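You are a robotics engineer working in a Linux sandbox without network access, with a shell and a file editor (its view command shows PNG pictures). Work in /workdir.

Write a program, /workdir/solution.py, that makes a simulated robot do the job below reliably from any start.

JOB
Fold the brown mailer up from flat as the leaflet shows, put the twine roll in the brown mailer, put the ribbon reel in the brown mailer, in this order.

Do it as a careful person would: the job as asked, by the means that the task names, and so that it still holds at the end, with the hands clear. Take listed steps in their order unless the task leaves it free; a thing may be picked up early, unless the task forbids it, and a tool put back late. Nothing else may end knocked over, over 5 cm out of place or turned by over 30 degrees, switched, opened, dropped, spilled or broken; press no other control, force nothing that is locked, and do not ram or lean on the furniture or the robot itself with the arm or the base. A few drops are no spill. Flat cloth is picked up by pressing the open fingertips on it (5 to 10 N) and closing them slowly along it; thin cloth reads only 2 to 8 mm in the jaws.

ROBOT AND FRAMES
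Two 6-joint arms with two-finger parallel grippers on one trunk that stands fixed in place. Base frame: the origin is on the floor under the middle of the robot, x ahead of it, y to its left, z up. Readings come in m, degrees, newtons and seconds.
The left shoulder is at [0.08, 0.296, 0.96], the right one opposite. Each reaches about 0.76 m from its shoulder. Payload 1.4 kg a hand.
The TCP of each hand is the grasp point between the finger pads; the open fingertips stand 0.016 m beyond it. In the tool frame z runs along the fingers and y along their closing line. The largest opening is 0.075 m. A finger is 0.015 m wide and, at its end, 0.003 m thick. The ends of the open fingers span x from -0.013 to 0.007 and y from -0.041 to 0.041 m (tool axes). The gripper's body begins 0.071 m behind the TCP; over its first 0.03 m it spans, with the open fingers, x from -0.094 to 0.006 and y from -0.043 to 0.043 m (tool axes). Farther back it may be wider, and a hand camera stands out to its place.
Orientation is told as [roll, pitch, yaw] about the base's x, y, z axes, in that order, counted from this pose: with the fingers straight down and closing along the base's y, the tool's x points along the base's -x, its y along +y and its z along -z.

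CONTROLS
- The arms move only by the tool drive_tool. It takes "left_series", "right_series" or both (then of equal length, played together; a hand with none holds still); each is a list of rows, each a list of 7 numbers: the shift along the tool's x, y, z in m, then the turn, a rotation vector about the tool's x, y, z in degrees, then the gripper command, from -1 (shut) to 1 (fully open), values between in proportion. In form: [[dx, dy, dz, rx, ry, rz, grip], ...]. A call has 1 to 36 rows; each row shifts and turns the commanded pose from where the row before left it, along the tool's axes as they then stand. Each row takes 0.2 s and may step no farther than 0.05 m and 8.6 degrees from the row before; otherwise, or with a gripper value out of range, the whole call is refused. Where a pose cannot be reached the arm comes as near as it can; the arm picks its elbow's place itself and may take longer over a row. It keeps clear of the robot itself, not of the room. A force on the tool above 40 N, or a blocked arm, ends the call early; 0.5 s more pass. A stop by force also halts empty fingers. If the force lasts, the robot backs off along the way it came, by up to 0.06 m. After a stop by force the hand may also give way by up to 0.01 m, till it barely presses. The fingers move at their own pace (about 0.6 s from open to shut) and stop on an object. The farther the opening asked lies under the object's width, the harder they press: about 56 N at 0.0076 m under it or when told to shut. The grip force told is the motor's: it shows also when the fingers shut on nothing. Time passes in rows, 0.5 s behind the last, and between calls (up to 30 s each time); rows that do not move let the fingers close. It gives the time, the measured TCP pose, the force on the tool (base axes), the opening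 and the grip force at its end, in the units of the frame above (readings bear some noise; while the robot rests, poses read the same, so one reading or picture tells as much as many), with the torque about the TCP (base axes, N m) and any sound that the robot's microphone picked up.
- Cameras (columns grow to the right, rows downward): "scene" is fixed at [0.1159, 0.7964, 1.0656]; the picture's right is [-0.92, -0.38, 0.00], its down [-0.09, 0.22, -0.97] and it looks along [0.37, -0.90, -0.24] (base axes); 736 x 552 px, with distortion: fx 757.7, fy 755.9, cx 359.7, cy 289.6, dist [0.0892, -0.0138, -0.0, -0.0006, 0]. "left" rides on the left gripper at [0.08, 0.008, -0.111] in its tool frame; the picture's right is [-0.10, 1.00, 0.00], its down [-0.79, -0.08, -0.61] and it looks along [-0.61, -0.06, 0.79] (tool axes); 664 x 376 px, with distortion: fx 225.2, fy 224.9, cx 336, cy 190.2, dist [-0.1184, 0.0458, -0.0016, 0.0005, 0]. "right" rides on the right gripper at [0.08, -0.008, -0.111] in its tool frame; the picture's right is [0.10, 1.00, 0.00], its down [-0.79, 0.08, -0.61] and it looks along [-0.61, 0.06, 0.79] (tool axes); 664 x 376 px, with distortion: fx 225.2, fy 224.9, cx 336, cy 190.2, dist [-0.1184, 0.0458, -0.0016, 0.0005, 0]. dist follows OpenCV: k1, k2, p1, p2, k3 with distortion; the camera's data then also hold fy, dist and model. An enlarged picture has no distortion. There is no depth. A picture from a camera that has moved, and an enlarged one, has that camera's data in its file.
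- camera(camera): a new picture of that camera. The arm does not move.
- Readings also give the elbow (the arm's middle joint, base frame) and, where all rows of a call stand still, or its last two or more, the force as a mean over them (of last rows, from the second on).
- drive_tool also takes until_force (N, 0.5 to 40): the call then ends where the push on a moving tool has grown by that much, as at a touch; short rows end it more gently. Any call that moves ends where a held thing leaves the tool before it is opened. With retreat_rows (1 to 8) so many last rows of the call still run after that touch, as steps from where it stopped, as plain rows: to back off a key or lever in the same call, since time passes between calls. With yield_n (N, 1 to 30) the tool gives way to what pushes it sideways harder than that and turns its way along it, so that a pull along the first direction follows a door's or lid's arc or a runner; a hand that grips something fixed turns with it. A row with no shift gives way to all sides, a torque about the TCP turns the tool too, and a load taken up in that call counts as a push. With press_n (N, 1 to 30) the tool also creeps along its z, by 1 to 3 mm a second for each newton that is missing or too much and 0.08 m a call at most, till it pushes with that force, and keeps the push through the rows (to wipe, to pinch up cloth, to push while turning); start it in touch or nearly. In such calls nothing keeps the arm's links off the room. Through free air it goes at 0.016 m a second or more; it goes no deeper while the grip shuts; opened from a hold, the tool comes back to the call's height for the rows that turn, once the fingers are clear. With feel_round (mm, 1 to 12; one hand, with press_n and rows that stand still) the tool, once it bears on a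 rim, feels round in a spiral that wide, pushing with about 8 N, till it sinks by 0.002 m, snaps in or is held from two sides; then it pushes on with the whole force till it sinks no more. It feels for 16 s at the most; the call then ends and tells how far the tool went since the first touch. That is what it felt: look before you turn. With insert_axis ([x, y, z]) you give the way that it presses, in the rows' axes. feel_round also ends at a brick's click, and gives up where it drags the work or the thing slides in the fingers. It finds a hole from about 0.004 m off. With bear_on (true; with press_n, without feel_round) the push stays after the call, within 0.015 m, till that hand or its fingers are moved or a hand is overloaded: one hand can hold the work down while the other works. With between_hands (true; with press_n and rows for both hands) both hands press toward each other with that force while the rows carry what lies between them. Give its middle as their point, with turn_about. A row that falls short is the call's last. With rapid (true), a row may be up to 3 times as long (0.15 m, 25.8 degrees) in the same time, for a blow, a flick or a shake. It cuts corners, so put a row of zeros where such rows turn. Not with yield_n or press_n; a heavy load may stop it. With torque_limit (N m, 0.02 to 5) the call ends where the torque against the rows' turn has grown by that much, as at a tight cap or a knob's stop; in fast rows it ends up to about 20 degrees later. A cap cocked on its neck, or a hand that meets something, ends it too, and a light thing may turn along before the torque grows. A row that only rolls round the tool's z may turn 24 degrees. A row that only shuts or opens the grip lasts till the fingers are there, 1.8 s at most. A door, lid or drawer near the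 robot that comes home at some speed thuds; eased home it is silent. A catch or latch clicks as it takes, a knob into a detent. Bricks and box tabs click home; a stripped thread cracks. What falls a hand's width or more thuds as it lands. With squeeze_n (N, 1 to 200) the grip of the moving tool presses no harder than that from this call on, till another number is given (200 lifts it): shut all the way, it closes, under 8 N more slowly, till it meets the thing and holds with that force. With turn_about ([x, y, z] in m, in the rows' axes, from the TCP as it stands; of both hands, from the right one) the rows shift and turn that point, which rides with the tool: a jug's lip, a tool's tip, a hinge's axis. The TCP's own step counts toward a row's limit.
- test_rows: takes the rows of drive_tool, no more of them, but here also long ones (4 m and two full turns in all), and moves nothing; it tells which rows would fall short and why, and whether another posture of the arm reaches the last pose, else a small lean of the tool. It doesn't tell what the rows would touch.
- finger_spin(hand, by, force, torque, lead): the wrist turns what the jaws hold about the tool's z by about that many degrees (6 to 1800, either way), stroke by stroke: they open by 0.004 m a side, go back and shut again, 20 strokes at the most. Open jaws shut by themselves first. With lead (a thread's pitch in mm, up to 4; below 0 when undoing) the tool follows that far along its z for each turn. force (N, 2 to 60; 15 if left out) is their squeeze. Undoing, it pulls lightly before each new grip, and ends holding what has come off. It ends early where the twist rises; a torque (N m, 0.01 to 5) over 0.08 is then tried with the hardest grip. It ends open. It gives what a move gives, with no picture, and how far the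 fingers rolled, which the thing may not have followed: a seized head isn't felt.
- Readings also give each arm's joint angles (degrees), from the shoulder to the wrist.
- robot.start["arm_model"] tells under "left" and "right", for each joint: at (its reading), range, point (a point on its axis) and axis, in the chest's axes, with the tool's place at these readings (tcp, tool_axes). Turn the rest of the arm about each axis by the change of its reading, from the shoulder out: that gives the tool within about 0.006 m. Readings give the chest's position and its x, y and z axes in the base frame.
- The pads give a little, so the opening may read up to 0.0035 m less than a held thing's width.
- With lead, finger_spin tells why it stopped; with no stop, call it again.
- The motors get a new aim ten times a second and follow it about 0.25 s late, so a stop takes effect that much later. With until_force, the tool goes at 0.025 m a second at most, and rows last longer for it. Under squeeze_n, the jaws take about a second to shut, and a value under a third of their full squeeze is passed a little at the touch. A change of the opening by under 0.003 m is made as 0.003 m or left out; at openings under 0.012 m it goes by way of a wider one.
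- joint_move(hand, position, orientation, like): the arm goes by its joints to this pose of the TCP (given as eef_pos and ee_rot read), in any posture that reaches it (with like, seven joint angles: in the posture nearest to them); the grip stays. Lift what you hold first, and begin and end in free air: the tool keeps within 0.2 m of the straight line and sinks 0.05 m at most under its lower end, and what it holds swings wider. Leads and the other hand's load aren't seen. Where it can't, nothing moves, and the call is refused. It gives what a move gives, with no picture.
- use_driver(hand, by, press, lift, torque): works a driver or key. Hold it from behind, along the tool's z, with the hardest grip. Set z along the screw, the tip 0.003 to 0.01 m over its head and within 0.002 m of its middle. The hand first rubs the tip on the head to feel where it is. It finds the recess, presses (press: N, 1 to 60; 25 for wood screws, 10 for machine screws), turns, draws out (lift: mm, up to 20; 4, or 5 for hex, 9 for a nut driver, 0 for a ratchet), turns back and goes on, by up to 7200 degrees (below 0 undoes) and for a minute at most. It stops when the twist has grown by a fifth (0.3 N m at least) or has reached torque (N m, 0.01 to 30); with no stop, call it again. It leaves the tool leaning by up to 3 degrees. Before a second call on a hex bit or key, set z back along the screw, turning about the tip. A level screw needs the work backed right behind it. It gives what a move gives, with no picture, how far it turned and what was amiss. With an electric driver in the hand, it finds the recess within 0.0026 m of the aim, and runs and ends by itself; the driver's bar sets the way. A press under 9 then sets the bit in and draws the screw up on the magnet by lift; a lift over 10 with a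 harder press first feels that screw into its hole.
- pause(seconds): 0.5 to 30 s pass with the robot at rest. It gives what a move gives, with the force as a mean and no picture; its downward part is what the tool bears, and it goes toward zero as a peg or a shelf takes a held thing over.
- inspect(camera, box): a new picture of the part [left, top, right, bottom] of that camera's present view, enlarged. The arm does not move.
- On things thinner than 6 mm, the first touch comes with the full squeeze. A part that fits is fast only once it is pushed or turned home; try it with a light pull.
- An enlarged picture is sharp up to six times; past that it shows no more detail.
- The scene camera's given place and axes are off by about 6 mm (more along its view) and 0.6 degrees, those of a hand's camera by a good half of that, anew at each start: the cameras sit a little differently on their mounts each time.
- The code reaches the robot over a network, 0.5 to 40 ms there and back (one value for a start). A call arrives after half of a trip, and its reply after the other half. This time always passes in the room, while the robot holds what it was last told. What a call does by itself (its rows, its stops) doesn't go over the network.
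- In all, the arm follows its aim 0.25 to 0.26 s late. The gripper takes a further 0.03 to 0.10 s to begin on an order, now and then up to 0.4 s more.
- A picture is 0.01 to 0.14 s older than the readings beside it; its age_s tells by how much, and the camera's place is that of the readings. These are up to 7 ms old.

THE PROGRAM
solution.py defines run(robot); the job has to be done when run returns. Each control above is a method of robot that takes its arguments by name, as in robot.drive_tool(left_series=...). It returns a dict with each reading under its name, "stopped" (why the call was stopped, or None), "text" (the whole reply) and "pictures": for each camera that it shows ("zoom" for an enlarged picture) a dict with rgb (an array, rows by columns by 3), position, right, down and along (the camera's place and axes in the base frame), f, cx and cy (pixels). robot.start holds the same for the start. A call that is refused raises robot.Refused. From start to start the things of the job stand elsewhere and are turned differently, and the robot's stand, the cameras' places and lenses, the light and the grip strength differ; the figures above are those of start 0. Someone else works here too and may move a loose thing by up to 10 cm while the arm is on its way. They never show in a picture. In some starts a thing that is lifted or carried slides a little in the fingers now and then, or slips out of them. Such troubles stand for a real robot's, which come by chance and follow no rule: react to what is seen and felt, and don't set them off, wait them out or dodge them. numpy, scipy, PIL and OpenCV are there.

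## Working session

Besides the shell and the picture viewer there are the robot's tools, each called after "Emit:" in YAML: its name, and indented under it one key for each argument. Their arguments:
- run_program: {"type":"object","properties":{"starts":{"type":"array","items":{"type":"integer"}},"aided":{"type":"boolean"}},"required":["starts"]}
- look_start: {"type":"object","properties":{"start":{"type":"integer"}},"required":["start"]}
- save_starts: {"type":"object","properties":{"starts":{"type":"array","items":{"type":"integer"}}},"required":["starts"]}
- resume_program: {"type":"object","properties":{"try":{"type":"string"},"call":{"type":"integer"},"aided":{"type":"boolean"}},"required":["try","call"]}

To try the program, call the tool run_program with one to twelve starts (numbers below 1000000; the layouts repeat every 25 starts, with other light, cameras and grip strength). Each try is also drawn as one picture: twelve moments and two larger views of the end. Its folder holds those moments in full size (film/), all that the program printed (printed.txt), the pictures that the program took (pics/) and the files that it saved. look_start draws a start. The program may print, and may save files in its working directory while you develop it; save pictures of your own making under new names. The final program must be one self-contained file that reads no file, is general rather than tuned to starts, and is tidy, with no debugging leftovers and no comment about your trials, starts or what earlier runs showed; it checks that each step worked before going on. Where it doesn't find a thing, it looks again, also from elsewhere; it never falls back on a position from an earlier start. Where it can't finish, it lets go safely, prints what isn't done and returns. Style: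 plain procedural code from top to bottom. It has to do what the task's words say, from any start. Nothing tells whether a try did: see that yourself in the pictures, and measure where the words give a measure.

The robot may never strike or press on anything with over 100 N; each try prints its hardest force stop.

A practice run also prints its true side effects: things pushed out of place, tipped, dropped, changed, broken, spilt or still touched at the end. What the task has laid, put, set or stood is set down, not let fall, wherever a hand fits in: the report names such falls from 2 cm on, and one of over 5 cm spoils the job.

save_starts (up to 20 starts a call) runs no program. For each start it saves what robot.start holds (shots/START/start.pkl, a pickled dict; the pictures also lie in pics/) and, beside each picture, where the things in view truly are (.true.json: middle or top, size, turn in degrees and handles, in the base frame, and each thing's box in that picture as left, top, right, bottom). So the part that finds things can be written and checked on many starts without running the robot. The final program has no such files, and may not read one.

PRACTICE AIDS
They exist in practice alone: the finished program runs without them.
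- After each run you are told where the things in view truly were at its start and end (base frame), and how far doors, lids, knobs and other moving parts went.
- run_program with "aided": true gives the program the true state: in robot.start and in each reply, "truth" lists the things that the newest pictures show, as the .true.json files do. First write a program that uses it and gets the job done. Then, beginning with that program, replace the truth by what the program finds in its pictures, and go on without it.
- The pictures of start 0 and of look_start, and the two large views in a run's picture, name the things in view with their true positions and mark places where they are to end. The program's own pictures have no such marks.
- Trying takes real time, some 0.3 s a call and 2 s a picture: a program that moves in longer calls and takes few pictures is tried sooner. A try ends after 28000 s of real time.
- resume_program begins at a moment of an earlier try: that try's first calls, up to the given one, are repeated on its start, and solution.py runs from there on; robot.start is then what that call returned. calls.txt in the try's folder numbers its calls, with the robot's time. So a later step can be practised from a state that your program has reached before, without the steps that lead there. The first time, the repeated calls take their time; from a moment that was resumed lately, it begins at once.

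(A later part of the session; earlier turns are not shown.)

Emit:
run_program:
  starts: [9]
  aided: true

```text
start 9: the program ran to its end; ended at 164 s after 121 calls; force stops 1, the hardest at 40 N; side effects: none; picture: runs/031_start9/film.png
truly, at the start (base frame, m): brown mailer middle [0.409, 0.026, 0.741], turned -8.0 degrees; twine roll middle [0.496, 0.342, 0.759], turned -33.0 degrees; brown mailer inside top [0.409, 0.03, 0.743], turned -8.0 degrees; ribbon reel middle [0.649, -0.199, 0.75], turned -120.0 degrees; brown mailer left back ear middle [0.313, 0.117, 0.741], turned to 0.0 degrees (shut 90.0, open 0.0); brown mailer left lid wing middle [0.335, 0.193, 0.741], turned to 0.0 degrees (shut 90.0, open 0.0); brown mailer left outer wall middle [0.295, 0.042, 0.741], turned to -0.0 degrees (shut 90.0, open 0.0); brown mailer left wall top middle [0.265, 0.047, 0.741], turned to -0.0 degrees (shut 90.0, open 0.0); brown mailer left inner wall middle [0.237, 0.051, 0.741], turned to -0.0 degrees (shut 90.0, open 0.0); brown mailer back wall middle [0.42, 0.104, 0.741], turned to -0.0 degrees (shut 90.0, open 0.0); brown mailer lid middle [0.43, 0.179, 0.741], turned to -0.0 degrees (shut 90.0, open 0.0); brown mailer left front ear middle [0.292, -0.034, 0.741], turned to -0.0 degrees (shut 90.0, open 0.0); brown mailer tuck flap middle [0.441, 0.251, 0.741], turned to -0.0 degrees (shut 90.0, open 0.0); brown mailer front wall middle [0.398, -0.051, 0.741], turned to 0.0 degrees (shut 90.0, open 0.0); brown mailer right lid wing middle [0.526, 0.167, 0.741], turned to 0.0 degrees (shut 90.0, open 0.0); brown mailer right back ear middle [0.526, 0.087, 0.741], turned to 0.0 degrees (shut 90.0, open 0.0)
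truly, at the end (base frame, m): brown mailer middle [0.417, 0.077, 0.742], turned -9.0 degrees; twine roll middle [0.495, 0.346, 0.759], turned -41.0 degrees; brown mailer inside top [0.418, 0.081, 0.743], turned -9.0 degrees; ribbon reel middle [0.649, -0.199, 0.75], turned -120.0 degrees; brown mailer front wall middle [0.406, 0.006, 0.758], turned to 39.8 degrees (shut 90.0, open 0.0); brown mailer left front ear middle [0.3, 0.024, 0.758], turned to 0.0 degrees (shut 90.0, open 0.0); brown mailer left outer wall middle [0.303, 0.095, 0.742], turned to 0.3 degrees (shut 90.0, open 0.0); brown mailer left wall top middle [0.274, 0.099, 0.742], turned to -0.0 degrees (shut 90.0, open 0.0); brown mailer right front ear middle [0.512, -0.009, 0.758], turned to 0.0 degrees (shut 90.0, open 0.0); brown mailer left inner wall middle [0.245, 0.104, 0.742], turned to -0.0 degrees (shut 90.0, open 0.0); brown mailer back wall middle [0.429, 0.154, 0.742], turned to -0.0 degrees (shut 90.0, open 0.0); brown mailer right outer wall middle [0.531, 0.06, 0.742], turned to 0.0 degrees (shut 90.0, open 0.0); brown mailer left back ear middle [0.323, 0.169, 0.742], turned to 0.5 degrees (shut 90.0, open 0.0); brown mailer right wall top middle [0.56, 0.055, 0.742], turned to -0.0 degrees (shut 90.0, open 0.0); brown mailer right back ear middle [0.535, 0.137, 0.742], turned to 0.0 degrees (shut 90.0, open 0.0); brown mailer right inner wall middle [0.589, 0.051, 0.742], turned to 0.0 degrees (shut 90.0, open 0.0)
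truly, parts that move: brown mailer left back ear turns from 90 (shut) to 0 (open) degrees: 0 at the start, 0 to 0.5 on the way, 0.5 at the end; brown mailer left lid wing turns from 90 (shut) to 0 (open) degrees: 0 at the start, 0 to 0 on the way, 0 at the end; brown mailer left outer wall turns from 90 (shut) to 0 (open) degrees: -0 at the start, -0 to 0.8 on the way, 0.3 at the end; brown mailer left wall top turns from 90 (shut) to 0 (open) degrees: -0 at the start, -0 to -0 on the way, -0 at the end; brown mailer left inner wall turns from 90 (shut) to 0 (open) degrees: -0 at the start, -0 to -0 on the way, -0 at the end; brown mailer back wall turns from 90 (shut) to 0 (open) degrees: -0 at the start, -0 to 0.3 on the way, -0 at the end; brown mailer lid turns from 90 (shut) to 0 (open) degrees: -0 at the start, -0 to -0 on the way, 0 at the end; brown mailer left front ear turns from 90 (shut) to 0 (open) degrees: -0 at the start, -0 to -0 on the way, 0 at the end
misfit [0.42 1.12 1.09 0.67 1.04 0.78 0.84 0.91 0.45 0.63 0.56 0.85 0.83 1.46 0.53 0.88 0.67 1.32 0.99 1.07 0.75 0.55 0.63 0.65 0.41] 25
True [401.32  19.77 740.  ] -9.792579007881008 {'left': array([ 1.95, -0.19,  0.7 , -1.2 ,  1.39, -2.93]), 'right': array([-2.02,  0.6 ,  0.45,  4.45,  0.81,  4.65])} {'left': array([-4.98, -4.86,  0.31, -0.37,  0.3 ,  0.51]), 'right': array([-0.14, -1.28, -3.15, -0.  ,  0.08,  0.19]), 'scene': array([-17.4 ,  -2.84,   7.9 ,  -0.57,   1.57,   0.19])}
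== MARK cal call 89 t 102.2
  seen left [402.31  15.65] -9.8 vs truth [ 0.99 -4.12  0.6 ] -0.0 150 0.92
press |  | M[-2,4,-1] y0 t0  l:[-32,17,1] f[2,1,23]
squeeze 64.8 |  |  
CUT stopped in row 7 (left hand): the force on the tool passed its limit at 40 N (the readings are from after the stop); the commanded pose is now the measured one []
top 57.3 | F12 | M[-2,1,0] y0 t0 
cracked | F12 | M[-2,5,0] y0 t0 
  seen left [402.21  16.62] -10.2 vs truth [ 0.86 -4.16  0.88] -0.4 153 0.91
press | F12 | M[-2,4,0] y0 t0  l:[-33,23,1] f[4,1,26]
squeeze 58.1 | F12 | M[-1,3,-1] y0 t0 
top 48.0 | F45 | M[-2,5,-1] y0 t0 
cracked | F19 | M[-1,12,0] y0 t0 
  seen left [404.62  25.2 ] -10.5 vs truth [ 1.02 -3.5   0.87] -0.7 157 0.94
== MARK cracked call 116 t 154.4
around | F19 | M[-2,3,0] y1 t0  l:[-32,-25,4] f[-7,5,2]
pinched 2.7 | F84 | M[-2,19,0] y-0 t0  l:[-35,13,40] f[-11,6,2]
pinched 8.3 | F42 | M[-2,46,0] y-0 t0  l:[-30,9,31] f[1,1,4]
== MARK pinched call 120 t 162.2
free | F40 | M[-2,46,0] y-0 t0
```

```bash
cd /workdir && ls && wc -l src/* && cat mk.sh && cat src/a_core.py
```

```text
dev
mk.sh
pics
runs
shots
solution.py
src
start0
tmp
  206 src/a_core.py
  313 src/b_vis.py
  107 src/c_cal.py
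   94 src/d_fold.py
   83 src/x_dbg.py
  803 total
#!/bin/bash
cat /workdir/src/[a-x]_*.py "$1" > /workdir/solution.py
import cv2
import numpy as np
from scipy.optimize import least_squares
from scipy.spatial.transform import Rotation

TABLE = 0.74
HANDS = ('left', 'right')
SIDE = {'left': -1, 'right': 1}
OTHER = {'left': 'right', 'right': 'left'}
DOWN = np.diag([-1., 1., -1.])
JOINTS = [0, 1, 3, 4, 5, 6]
STIFFNESS = np.array([80., 80., 80., 10., 10., 10.])
S = {}


# ---------------------------------------------------------------- geometry

def A(*v):
    return np.array(v, float)


def rot(x=0., y=0., z=0.):
    return cv2.Rodrigues(np.radians(A(x, y, z)))[0]


def rotvec(R):
    return np.degrees(Rotation.from_matrix(R).as_rotvec())


def wrap(a):
    return (a + 180) % 360 - 180


def sin(a):
    return np.sin(np.radians(a))


def cos(a):
    return np.cos(np.radians(a))


def unit(v):
    return v / (np.linalg.norm(v, axis=-1, keepdims=True) + 1e-12)


def flat_pose(x, y, yaw):
    return rot(z=yaw), A(x, y, TABLE)


def yaw_of(X):
    return np.degrees(np.arctan2(X[0][1, 0], X[0][0, 0]))


def stance(az=0., tilt=0., lean=0., flip=False):
    """Tool axes: closing along the y of a frame turned by az, fingers tilted toward that y,
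    wrist leaning to the camera's side, which is that frame's -x (+x if flipped)."""
    return rot(z=az) @ rot(x=tilt) @ rot(z=180 * flip) @ rot(y=-lean) @ DOWN


# ---------------------------------------------------------------- arms

def setup(robot):
    start = robot.start
    S.update(robot=robot, last=start, arm={}, cmd={}, grip={}, offset={}, mount={}, cast={})
    C, c = np.array(start['chest axes']).T, np.array(start['chest position'])
    for h in HANDS:
        m = start['arm_model'][h]
        S['arm'][h] = dict(at=np.array(m['at'])[JOINTS], range=np.array(m['range'])[JOINTS],
                           point=np.array(m['point'])[JOINTS] @ C.T + c,
                           axis=unit(np.array(m['axis'])[JOINTS] @ C.T), p=C @ m['tcp'] + c,
                           R=Rotation.from_matrix(C @ np.array(m['tool_axes']).T).as_matrix())
        S['cmd'][h] = reading(h)
        S['grip'][h] = min(width(h), 75.)
        S['offset'][h], S['mount'][h] = np.zeros(6), np.zeros(6)
    S['mount']['scene'] = np.zeros(6)


def reading(h):
    turn = Rotation.from_euler('xyz', S['last'][h + '_ee_rot'], degrees=True).as_matrix()
    return np.array(S['last'][h + '_eef_pos']), turn @ DOWN


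def joints(h):
    return np.array(S['last'][h + '_joint angles'])[JOINTS]


def width(h):
    return S['last'][h + '_width'] * 1000


def forward(h, q):
    """TCP place and axes, and each joint's point and axis."""
    m = S['arm'][h]
    R, t, points, axes = np.eye(3), np.zeros(3), [], []
    for a, p, d in zip(m['axis'], m['point'], np.radians(q - m['at'])):
        points.append(R @ p + t)
        axes.append(R @ a)
        Q = cv2.Rodrigues(a * d)[0]
        t, R = t + R @ (p - Q @ p), R @ Q
    return R @ m['p'] + t, R @ m['R'], np.array(points), np.array(axes)


def inverse(h, p, R):
    """Joint angles for a pose, and the degrees left to the nearest limit."""
    m, s = S['arm'][h], SIDE[h]
    d = p - m['point'][0]
    q = A(s * np.degrees(np.arctan2(d[1], d[0])), 40, 90, 50, 90, 0)
    D = forward(h, q)[1].T @ R
    q[5] = s * np.degrees(np.arctan2(D[1, 0] - D[0, 1], D[0, 0] + D[1, 1]))
    for _ in range(40):
        P, Q, points, axes = forward(h, q)
        e = np.r_[p - P, 0.2 * cv2.Rodrigues(R @ Q.T)[0].ravel()]
        if np.linalg.norm(e) < 1e-4:
            break
        J = np.vstack([np.cross(axes, P - points).T, 0.2 * axes.T])
        step = np.degrees(J.T @ np.linalg.solve(J @ J.T + 1e-4 * np.eye(6), e))
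        q += step * min(1, 25 / np.abs(step).max())
    q = wrap(q)
    margin = min(np.minimum(q - m['range'][:, 0], m['range'][:, 1] - q).min(), q[2] - 30)
    return q, margin if np.linalg.norm(e) < 1e-3 else -99


def shifted(h, q, pose, dq):
    """The pose, reached at joint angles q, after they have changed by dq."""
    (p0, R0), (p1, R1) = forward(h, q)[:2], forward(h, q + dq)[:2]
    return pose[0] + p1 - p0, R1 @ R0.T @ pose[1]


def true_pose(h):
    return shifted(h, joints(h), reading(h), S['offset'][h])


def command(h, p, R, push=None, at=None):
    """What to order so that the TCP truly stands at (p, R) while pushing with a force at a point."""
    q = inverse(h, p, R)[0]
    dq = -S['offset'][h]
    if push is not None:
        points, axes = forward(h, q)[2:]
        dq = dq + np.degrees(np.cross(axes, at - points) @ push / STIFFNESS)
    return shifted(h, q, (p, R), dq)


def rows_for(h, way, step, turn):
    (p, R), rows = S['cmd'][h], []
    for q, Q, opening in way:
        if opening is not None:
            S['grip'][h] = opening
        spin = rotvec(R.T @ Q)
        n = int(max(1, np.ceil(np.linalg.norm(q - p) / step - 1e-6), np.ceil(np.linalg.norm(spin) / turn)))
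        for _ in range(n):
            rows.append([float(x) for x in (*(R.T @ (q - p) / n), *(spin / n), S['grip'][h] / 37.5 - 1)])
            R = R @ rot(*(spin / n))
        p, R = q, Q
    S['cmd'][h] = p, R
    return rows


def drive(ways, step=0.03, turn=8, still=0, **options):
    """Run the hands through their waypoints (place, axes, opening in mm). False if cut short."""
    series = {h: rows_for(h, way, step, turn) for h, way in ways.items()}
    n = max(len(rows) for rows in series.values()) + still
    for h, rows in series.items():
        rows += [[0, 0, 0, 0, 0, 0, float(S['grip'][h] / 37.5 - 1)]] * (n - len(rows))
    for i in range(0, n, 36):
        reply = S['robot'].drive_tool(**{h + '_series': rows[i:i + 36] for h, rows in series.items()}, **options)
        S['last'] = reply
        if reply['stopped'] or 'short by' in reply['text']:
            print('CUT', reply['stopped'], [l[:300] for l in reply['text'].split('\n') if 'short' in l])  # DEV
            for h in series:
                S['cmd'][h] = reading(h)
            return False
    return True


def go(h, *way, **options):
    return drive({h: way}, **options)


def set_grip(h, opening, **options):
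    return go(h, (*S['cmd'][h], opening), **options)


def jump(h, p, R):
    """A move by the joints, which also makes the commanded pose known again."""
    angles = Rotation.from_matrix(R @ DOWN).as_euler('xyz', degrees=True)
    try:
        S['last'] = S['robot'].joint_move(hand=h, position=[float(x) for x in p],
                                          orientation=[float(x) for x in angles])
    except S['robot'].Refused as e:
        print('REFUSED', e)  # DEV
        return False
    S['cmd'][h] = np.array(p), R
    return True


def swing(h, p, R, opening=None):
    """Waypoints through free air on which the joints turn evenly."""
    p0, R0 = S['cmd'][h]
    q0, q1 = inverse(h, p0, R0)[0], inverse(h, p, R)[0]
    n = int(max(np.abs(q1 - q0).max() / 6, np.linalg.norm(p - p0) / 0.035)) + 1
    way = [(p0 + (p - p0) * k / n, forward(h, q0 + (q1 - q0) * k / n)[1], opening) for k in range(1, n)]
    return way + [(p, R, opening)]


def home(h):
    return A(0.33, -0.33 * SIDE[h], 0.97), DOWN
```

```bash
cd /workdir && cat src/b_vis.py
```

```text
# ---------------------------------------------------------------- the blank

THICK = 0.003


def make_blank():
    """Panels in mm: u along the box, v toward the lid. Each has its parent, hinge and outline."""
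    ear = [(85, 54.4), (127.6, 54.6), (131.3, 58.5), (131.3, 86.5), (106.6, 100.5), (85, 102.2)]
    wing = [(77, 107), (83.9, 108.2), (91.4, 111.7), (99.5, 118.5), (107.6, 128.1), (120.1, 148.7),
            (120, 180.8), (77, 196.6)]
    outer = [(88.2, -51.5), (94, -52.7), (141.3, -52.7), (141.3, 52.7), (94, 52.7), (88.2, 51.5)]
    top = [(141.3, -48.8), (148.2, -48.4), (148.2, 48.4), (141.3, 48.8)]
    inner = [(148.2, -48.4), (197.8, -45.6), (197.8, -10), (200.6, -8), (200.6, 8), (197.8, 10),
             (197.8, 45.6), (148.2, 48.4)]

    def both(half):
        return half + [(-u, v) for u, v in half[::-1] if u]

    parts = {
        'base': (None, (0, 0), (1, 0), both([(88.2, -51.5), (88.2, 51.5)])),
        'front': ('base', (0, -51.5), (-1, 0),
                  both([(0, -93.2), (5.5, -94.6), (9.6, -98.6), (10.9, -104), (85, -104), (85, -51.5)])),
        'back': ('base', (0, 51.5), (1, 0), both([(84.8, 51.5), (84.8, 104.5)])),
        'lid': ('back', (0, 104.5), (1, 0), both([(77, 104.5), (77, 204.5)])),
        'tuck': ('lid', (0, 204.5), (1, 0),
                 both([(72, 204.5), (72, 228), (70.6, 236.1), (65.8, 243.4), (58.6, 248), (50.6, 249.7)]))}
    for h, s in SIDE.items():
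        for name, parent, hinge, shape in (
                ('front ear', 'front', 85, [(u, -v) for u, v in ear]), ('back ear', 'back', 85, ear),
                ('wing', 'lid', 77, wing), ('outer', 'base', 88.2, outer),
                ('top', h + ' outer', 141.3, top), ('inner', h + ' top', 148.2, inner)):
            parts[h + ' ' + name] = parent, (s * hinge, 0), (0, -s), [(s * u, v) for u, v in shape]
    blank = {}
    for name, (parent, point, axis, shape) in parts.items():
        shape = np.array(shape, float)
        if cv2.contourArea(shape.astype(np.float32), True) < 0:
            shape = shape[::-1]
        loops = [shape]
        if name == 'base':
            loops += [A([-1, 1], [1, 1], [1, -1], [-1, -1]) * [2.35, 10.85] + [u, 0] for u in (-81.2, 81.2)]
        loops = [np.c_[loop / 1000, np.full(len(loop), THICK / 2)] for loop in loops]
        points, tangents = [], []
        for loop in loops:
            for a, b in zip(loop, np.roll(loop, -1, 0)):
                n = max(1, round(np.linalg.norm(b - a) / 0.004))
                points += [a + (b - a) * (i + 0.5) / n for i in range(n)]
                tangents += [unit(b - a)] * n
        blank[name] = dict(parent=parent, point=A(*point, THICK * 500) / 1000, axis=A(*axis, 0), loops=loops,
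                           points=np.array(points), tangents=np.array(tangents),
                           chain=blank[parent]['chain'] + [name] if parent else [])
    return blank


BLANK = make_blank()


def panels(X, folds):
    """The pose of every panel, from the base's pose and the folds in degrees."""
    T = {'base': X}
    for name, p in BLANK.items():
        if p['parent']:
            R, t = T[p['parent']]
            Q = rot(*(p['axis'] * folds.get(name, 0.)))
            T[name] = R @ Q, t + R @ (p['point'] - Q @ p['point'])
    return T


# ---------------------------------------------------------------- pictures

def camera_pose(pic):
    return np.stack([pic['right'], pic['down'], pic['along']], 1), np.array(pic['position'])


def corrected(pic, offset, mount):
    """Where the camera of a picture stood, given the arm's joint offsets and the mount's error."""
    R, t = pic['told']
    if pic['camera'] in HANDS:
        q, (p, Q), _ = pic['arms'][pic['camera']]
        p1, Q1 = shifted(pic['camera'], q, (p, Q), offset)
        R, t = Q1 @ Q.T @ R, p1 + Q1 @ Q.T @ (t - p)
    return R @ rot(*mount[3:]), t + R @ mount[:3] / 1000


def place_camera(pic):
    R, pic['position'] = corrected(pic, S['offset'].get(pic['camera']), S['mount'][pic['camera']])
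    pic['right'], pic['down'], pic['along'] = R.T
    return pic


def project(pic, P):
    P = np.atleast_2d(P) - pic['position']
    z = P @ pic['along']
    x, y = P @ pic['right'] / z, P @ pic['down'] / z
    k1, k2, p1, p2 = pic.get('dist', np.zeros(5))[:4]
    r2 = x * x + y * y
    g = 1 + k1 * r2 + k2 * r2 * r2
    x, y = x * g + 2 * p1 * x * y + p2 * (r2 + 2 * x * x), y * g + p1 * (r2 + 2 * y * y) + 2 * p2 * x * y
    return np.stack([pic['f'] * x + pic['cx'], pic.get('fy', pic['f']) * y + pic['cy']], 1)


def in_view(pic, P, margin=0):
    d = np.atleast_2d(P) - pic['position']
    z, q, size = d @ pic['along'], project(pic, P), A(*pic['rgb'].shape[1::-1])
    return ((z > 0.02) & (np.linalg.norm(d, axis=1) < 2.4 * z)
            & np.all((q > margin) & (q < size - 1 - margin), 1))


def sample(image, q):
    q = np.asarray(q, np.float32)
    grid = q.reshape(q.shape[0], -1, 2)
    return cv2.remap(image, grid[..., 0], grid[..., 1], cv2.INTER_LINEAR,
                     borderMode=cv2.BORDER_REPLICATE).reshape(q.shape[:-1])


def pixels(pic, P):
    """Fixed-point pixels for drawing; what lies beside or behind the camera goes far out of the picture."""
    d = P - pic['position']
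    z = d @ pic['along']
    ahead = np.linalg.norm(d - z[:, None] * pic['along'], axis=1) / 2.3 + 1e-3
    return np.round(project(pic, P + np.maximum(ahead - z, 0)[:, None] * pic['along']) * 8).astype(np.int32)


def hand_parts(opening):
    """The hand as convex lumps, in the tool's axes."""
    def block(xs, ys, zs):
        return [(x, y, z) for x in xs for y in ys for z in zs]

    parts = [block((-96, 8), (-48, 48), (-60, -84)), block((-78, -10), (-34, 34), (-84, -200)),
             block((-20, 90), (-6, 6), (-112, -128))]
    for s in (-1, 1):
        levels = [block(xs, (s * opening / 2, s * (opening / 2 + thick)), (z,)) for xs, thick, z in (
            ((-10, 1), 3, 16), ((-33, 4), 14, -15), ((-50, 5), 20, -26), ((-92, 7), 30, -41), ((-92, 7), 30, -60))]
        parts += [a + b for a, b in zip(levels, levels[1:])]
    return [np.array(part, float) / 1000 for part in parts]


def robot_mask(pic):
    """Where the robot may hide the table."""
    mask = np.zeros(pic['rgb'].shape[:2], np.uint8)
    cube = A(*[(x, y, z) for x in (-1, 1) for y in (-1, 1) for z in (-1, 1)])
    for h, (q, pose, opening) in pic['arms'].items():
        p, R = shifted(h, q, pose, S['offset'][h])
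        parts = [part @ R.T + p for part in hand_parts(opening)]
        if h == pic['camera']:
            parts = parts[:2] + parts[3:]
        else:
            points = forward(h, q + S['offset'][h])[2]
            parts += [np.r_[a + 0.032 * cube, b + 0.032 * cube] for a, b in zip(points[1:], points[2:])]
            parts.append((A(0.09, 0, -0.12) + 0.018 * cube) @ R.T + p)
        for part in parts:
            if ((part - pic['position']) @ pic['along']).max() > 0.01:
                cv2.fillConvexPoly(mask, cv2.convexHull(pixels(pic, part)), 1, shift=3)
    spare = int(min(pic['f'] * (0.03 if pic['camera'] in HANDS else 0.006), 30))
    return cv2.dilate(mask, np.ones((2 * spare + 1,) * 2)).astype(np.float32)


def read_colours(pic):
    image = cv2.GaussianBlur(pic['rgb'].astype(np.float32), (0, 0), 0.8)
    L, cast = np.log(image + 3), np.float32(S['cast'].get(pic['camera'], (0, 0)))
    pic['red'], pic['yellow'] = L[..., 0] - L[..., 1] - cast[0], L[..., 1] - L[..., 2] - cast[1]
    pic['light'] = image.mean(2)
    pic['warm'] = pic['red'] + pic['yellow']
    pic['card'] = np.clip((pic['warm'] + 0.02) / 0.38, 0, 1) * np.clip((0.45 - pic['red']) / 0.18, 0, 1)


def develop(pic, camera):
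    pic = {k: np.array(v) if isinstance(v, list) else v for k, v in pic.items()}
    pic.update(camera=camera, told=camera_pose(pic), arms={h: (joints(h), reading(h), width(h)) for h in HANDS})
    place_camera(pic)
    read_colours(pic)
    pic['robot'] = robot_mask(pic)
    return pic


def wait(seconds):
    S['last'] = S['robot'].pause(seconds=seconds)


def look(camera):
    """A picture, taken once the camera's arm has come to rest."""
    for _ in range(4 if camera in HANDS else 0):
        before = reading(camera)[0]
        wait(0.5)
        if np.linalg.norm(reading(camera)[0] - before) < 0.0005:
            break
    reply = S['robot'].camera(camera=camera)
    S['truth'] = reply.get('truth')  # DEV
    return develop(reply['pictures'][camera], camera)


# ---------------------------------------------------------------- fitting the mailer to pictures

def silhouette(pic, T):
    mask = np.zeros(pic['rgb'].shape[:2], np.uint8)
    for name, (R, t) in T.items():
        loops = [(a[:, None] + (np.roll(a, -1, 0) - a)[:, None] * np.arange(4)[:, None] / 4).reshape(-1, 3)
                 for a in BLANK[name]['loops']]
        for face in (-THICK / 2, THICK / 2):
            cv2.fillPoly(mask, [pixels(pic, (a + A(0, 0, face)) @ R.T + t) for a in loops], 1, shift=3)
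    return mask.astype(np.float32)


def find_edges(pic, T, reach):
    """Points of the model's outline, with the card's edge found near each, its normal and its panel."""
    P = np.vstack([BLANK[n]['points'] @ R.T + t for n, (R, t) in T.items()])
    along = np.vstack([BLANK[n]['tangents'] @ R.T for n, (R, t) in T.items()])
    face = np.vstack([np.tile(R[:, 2], (len(BLANK[n]['points']), 1)) for n, (R, t) in T.items()])
    names = np.concatenate([[n] * len(BLANK[n]['points']) for n in T])
    outward = unit(np.cross(along, P - pic['position']))
    outward *= np.sign(np.sum(outward * np.cross(along, face), 1))[:, None]
    P = P + face * np.sign(np.sum(outward * face, 1))[:, None] * THICK / 2
    ok = in_view(pic, P, 4)
    q = np.where(ok[:, None], project(pic, P), 0)
    t = unit(project(pic, P + 1e-4 * along) - q)
    n = project(pic, P + 1e-4 * outward) - q
    n = unit(n - t * np.sum(n * t, 1)[:, None])
    mask = silhouette(pic, T)
    ok &= (sample(mask, q + 2.5 * n) < 0.3) & (sample(mask, q + 4 * n) < 0.3) & (sample(mask, q - 2 * n) > 0.5)
    P, q, n, t, names = P[ok], q[ok], n[ok], t[ok], names[ok]
    if not len(P):
        return P, q, n, names, names
    due = names[sample(pic['robot'], q) < 0.5]
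    k = 8
    s = np.arange(-reach - k / 2, reach + k / 2 + 0.1, 0.5)
    line = q[:, None] + s[:, None] * n[:, None]
    profile = sum(sample(pic['card'], line + j * t[:, None]) for j in (-1.5, 0, 1.5)) / 3
    total, i = np.cumsum(np.c_[np.zeros(len(P)), profile], 1), np.arange(k, len(s) - k)
    drop = ((total[:, i] - total[:, i - k]) - (total[:, i + k + 1] - total[:, i + 1])) / k
    drop[:, :] *= sample(pic['robot'], line[:, i]) < 0.5
    best = i[np.argmax(drop * (1 - 0.3 * (s[i] / reach) ** 2), 1)]
    window = profile[np.arange(len(P))[:, None], best[:, None] + np.arange(-k, k + 1)]
    high, low = window[:, :3].mean(1), window[:, -3:].mean(1)
    part = np.clip((window - low[:, None]) / np.maximum(high - low, 0.05)[:, None], 0, 1)
    edge = q + (s[best] + 0.5 * (part.sum(1) - k - 0.5))[:, None] * n
    ok = (drop[np.arange(len(P)), best - k] > 0.35) & (high > 0.55)
    ok &= np.all((edge > 4) & (edge < A(*mask.shape[::-1]) - 5), 1)
    return P[ok], edge[ok], n[ok], names[ok], due


def fit(pics, X, folds, loose, spread, reaches=(24, 24, 16, 10, 6, 4, 3, 3)):
    """Fit the pose and the loose folds ({name: degrees of doubt}) to the card's outline.
    spread is the doubt about the pose: three shifts in mm and three turns in degrees."""
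    folds, names = dict(folds), list(loose)
    prior = np.r_[A(*spread[:3]) / 1000, np.radians([*spread[3:], *loose.values()])] ** -2.
    moved = np.zeros(len(prior))
    for reach in reaches:
        T, rows, gaps, found, due = panels(X, folds), [], [], [], []
        for pic in pics:
            scale = max(1, pic['f'] / 400)
            P, edge, n, panel, wanted = find_edges(pic, T, int(np.ceil(reach * scale ** (1 if reach > 4 else 0.5))))
            q = project(pic, P)
            G = np.stack([np.sum((project(pic, P + 1e-5 * d) - q) * n, 1) / 1e-5 for d in np.eye(3)], 1)
            J = np.c_[G, np.cross(P - X[1], G), np.zeros((len(P), len(names)))]
            for j, name in enumerate(names):
                R, t = T[name]
                arm = np.cross(R @ BLANK[name]['axis'], P - R @ BLANK[name]['point'] - t)
                J[:, 6 + j] = np.sum(arm * G, 1) * np.isin(panel, [c for c in BLANK if name in BLANK[c]['chain']])
            rows.append(J / scale)
            gaps.append(np.sum((edge - q) * n, 1) / scale)
            found.append(panel)
            due.append(wanted)
        J, gap, noise, d = np.vstack(rows), np.concatenate(gaps), max(0.6, reach / 6), np.zeros(len(prior))
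        for k in range(8):
            w = (1 + ((gap - J @ d) / (noise * (3 if k < 2 else 1))) ** 2) ** (-1. if k < 5 else -2.) / (3 * noise) ** 2
            H = J.T @ (J * w[:, None]) + np.diag(prior)
            d = np.linalg.solve(H, J.T @ (w * gap) - moved * prior)
        moved += d
        X = rot(*np.degrees(d[3:6])) @ X[0], X[1] + d[:3]
        for j, name in enumerate(names):
            folds[name] = folds.get(name, 0.) + np.degrees(d[6 + j])
    found, due, cov = np.concatenate(found)[np.abs(gap - J @ d) < 1.5], np.concatenate(due), np.linalg.inv(H)
    return dict(X=X, folds=folds, cov=cov, hits=len(found), share=len(found) / max(len(due), 1),
                doubt={name: np.degrees(cov[6 + j, 6 + j] ** 0.5) for j, name in enumerate(names)},
                found={name: int(np.sum(found == name)) for name in BLANK},
                due={name: int(np.sum(due == name)) for name in BLANK})


CELL = 0.004
GRID = np.stack(np.meshgrid(np.arange(0.1, 0.9, CELL), np.arange(-0.6, 0.7, CELL), indexing='ij'), 2)


def from_above(pic, layer, height):
    """A layer of the picture as it lies on a level plane, and which cells are in plain view."""
    P = np.c_[GRID.reshape(-1, 2), np.full(GRID[..., 0].size, TABLE + height)]
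    q = project(pic, P).reshape(GRID.shape)
    return sample(layer, q), in_view(pic, P, 2).reshape(GRID.shape[:2]) & (sample(pic['robot'], q) < 0.5)


def search_flat(pic, yaws):
    """Likely poses of the flat blank anywhere on the table, the best first."""
    card, seen = from_above(pic, 2 * pic['card'] - 1, THICK)
    card, found = np.pad(np.where(seen, card, 0).astype(np.float32), 70), []
    for yaw in yaws:
        shape = np.zeros((141, 141), np.uint8)
        for p in BLANK.values():
            corners = (p['loops'][0] @ rot(z=yaw).T)[:, 1::-1] / CELL + 70
            cv2.fillPoly(shape, [np.round(corners * 8).astype(np.int32)], 1, shift=3)
        pattern = 2 * shape.astype(np.float32) - cv2.dilate(shape, np.ones((11, 11)))
        score = cv2.matchTemplate(card, pattern, cv2.TM_CCORR)
        cell = np.unravel_index(np.argmax(score), score.shape)
        found.append((score[cell], yaw, cell))
    found.sort(reverse=True)
    return [flat_pose(*GRID[cell], yaw) for i, (_, yaw, cell) in enumerate(found)
            if all(abs(wrap(yaw - better[1])) > 6 for better in found[:i])][:4]


def learn_cast(pic, T):
    """The camera's colour cast, from the known colour of the card."""
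    card = (cv2.erode(silhouette(pic, T), np.ones((9, 9))) > 0) & (pic['robot'] < 0.5)
    if pic['camera'] not in S['cast'] and card.sum() > 2000:
        S['cast'][pic['camera']] = np.median(pic['red'][card]) - 0.16, np.median(pic['yellow'][card]) - 0.27
```

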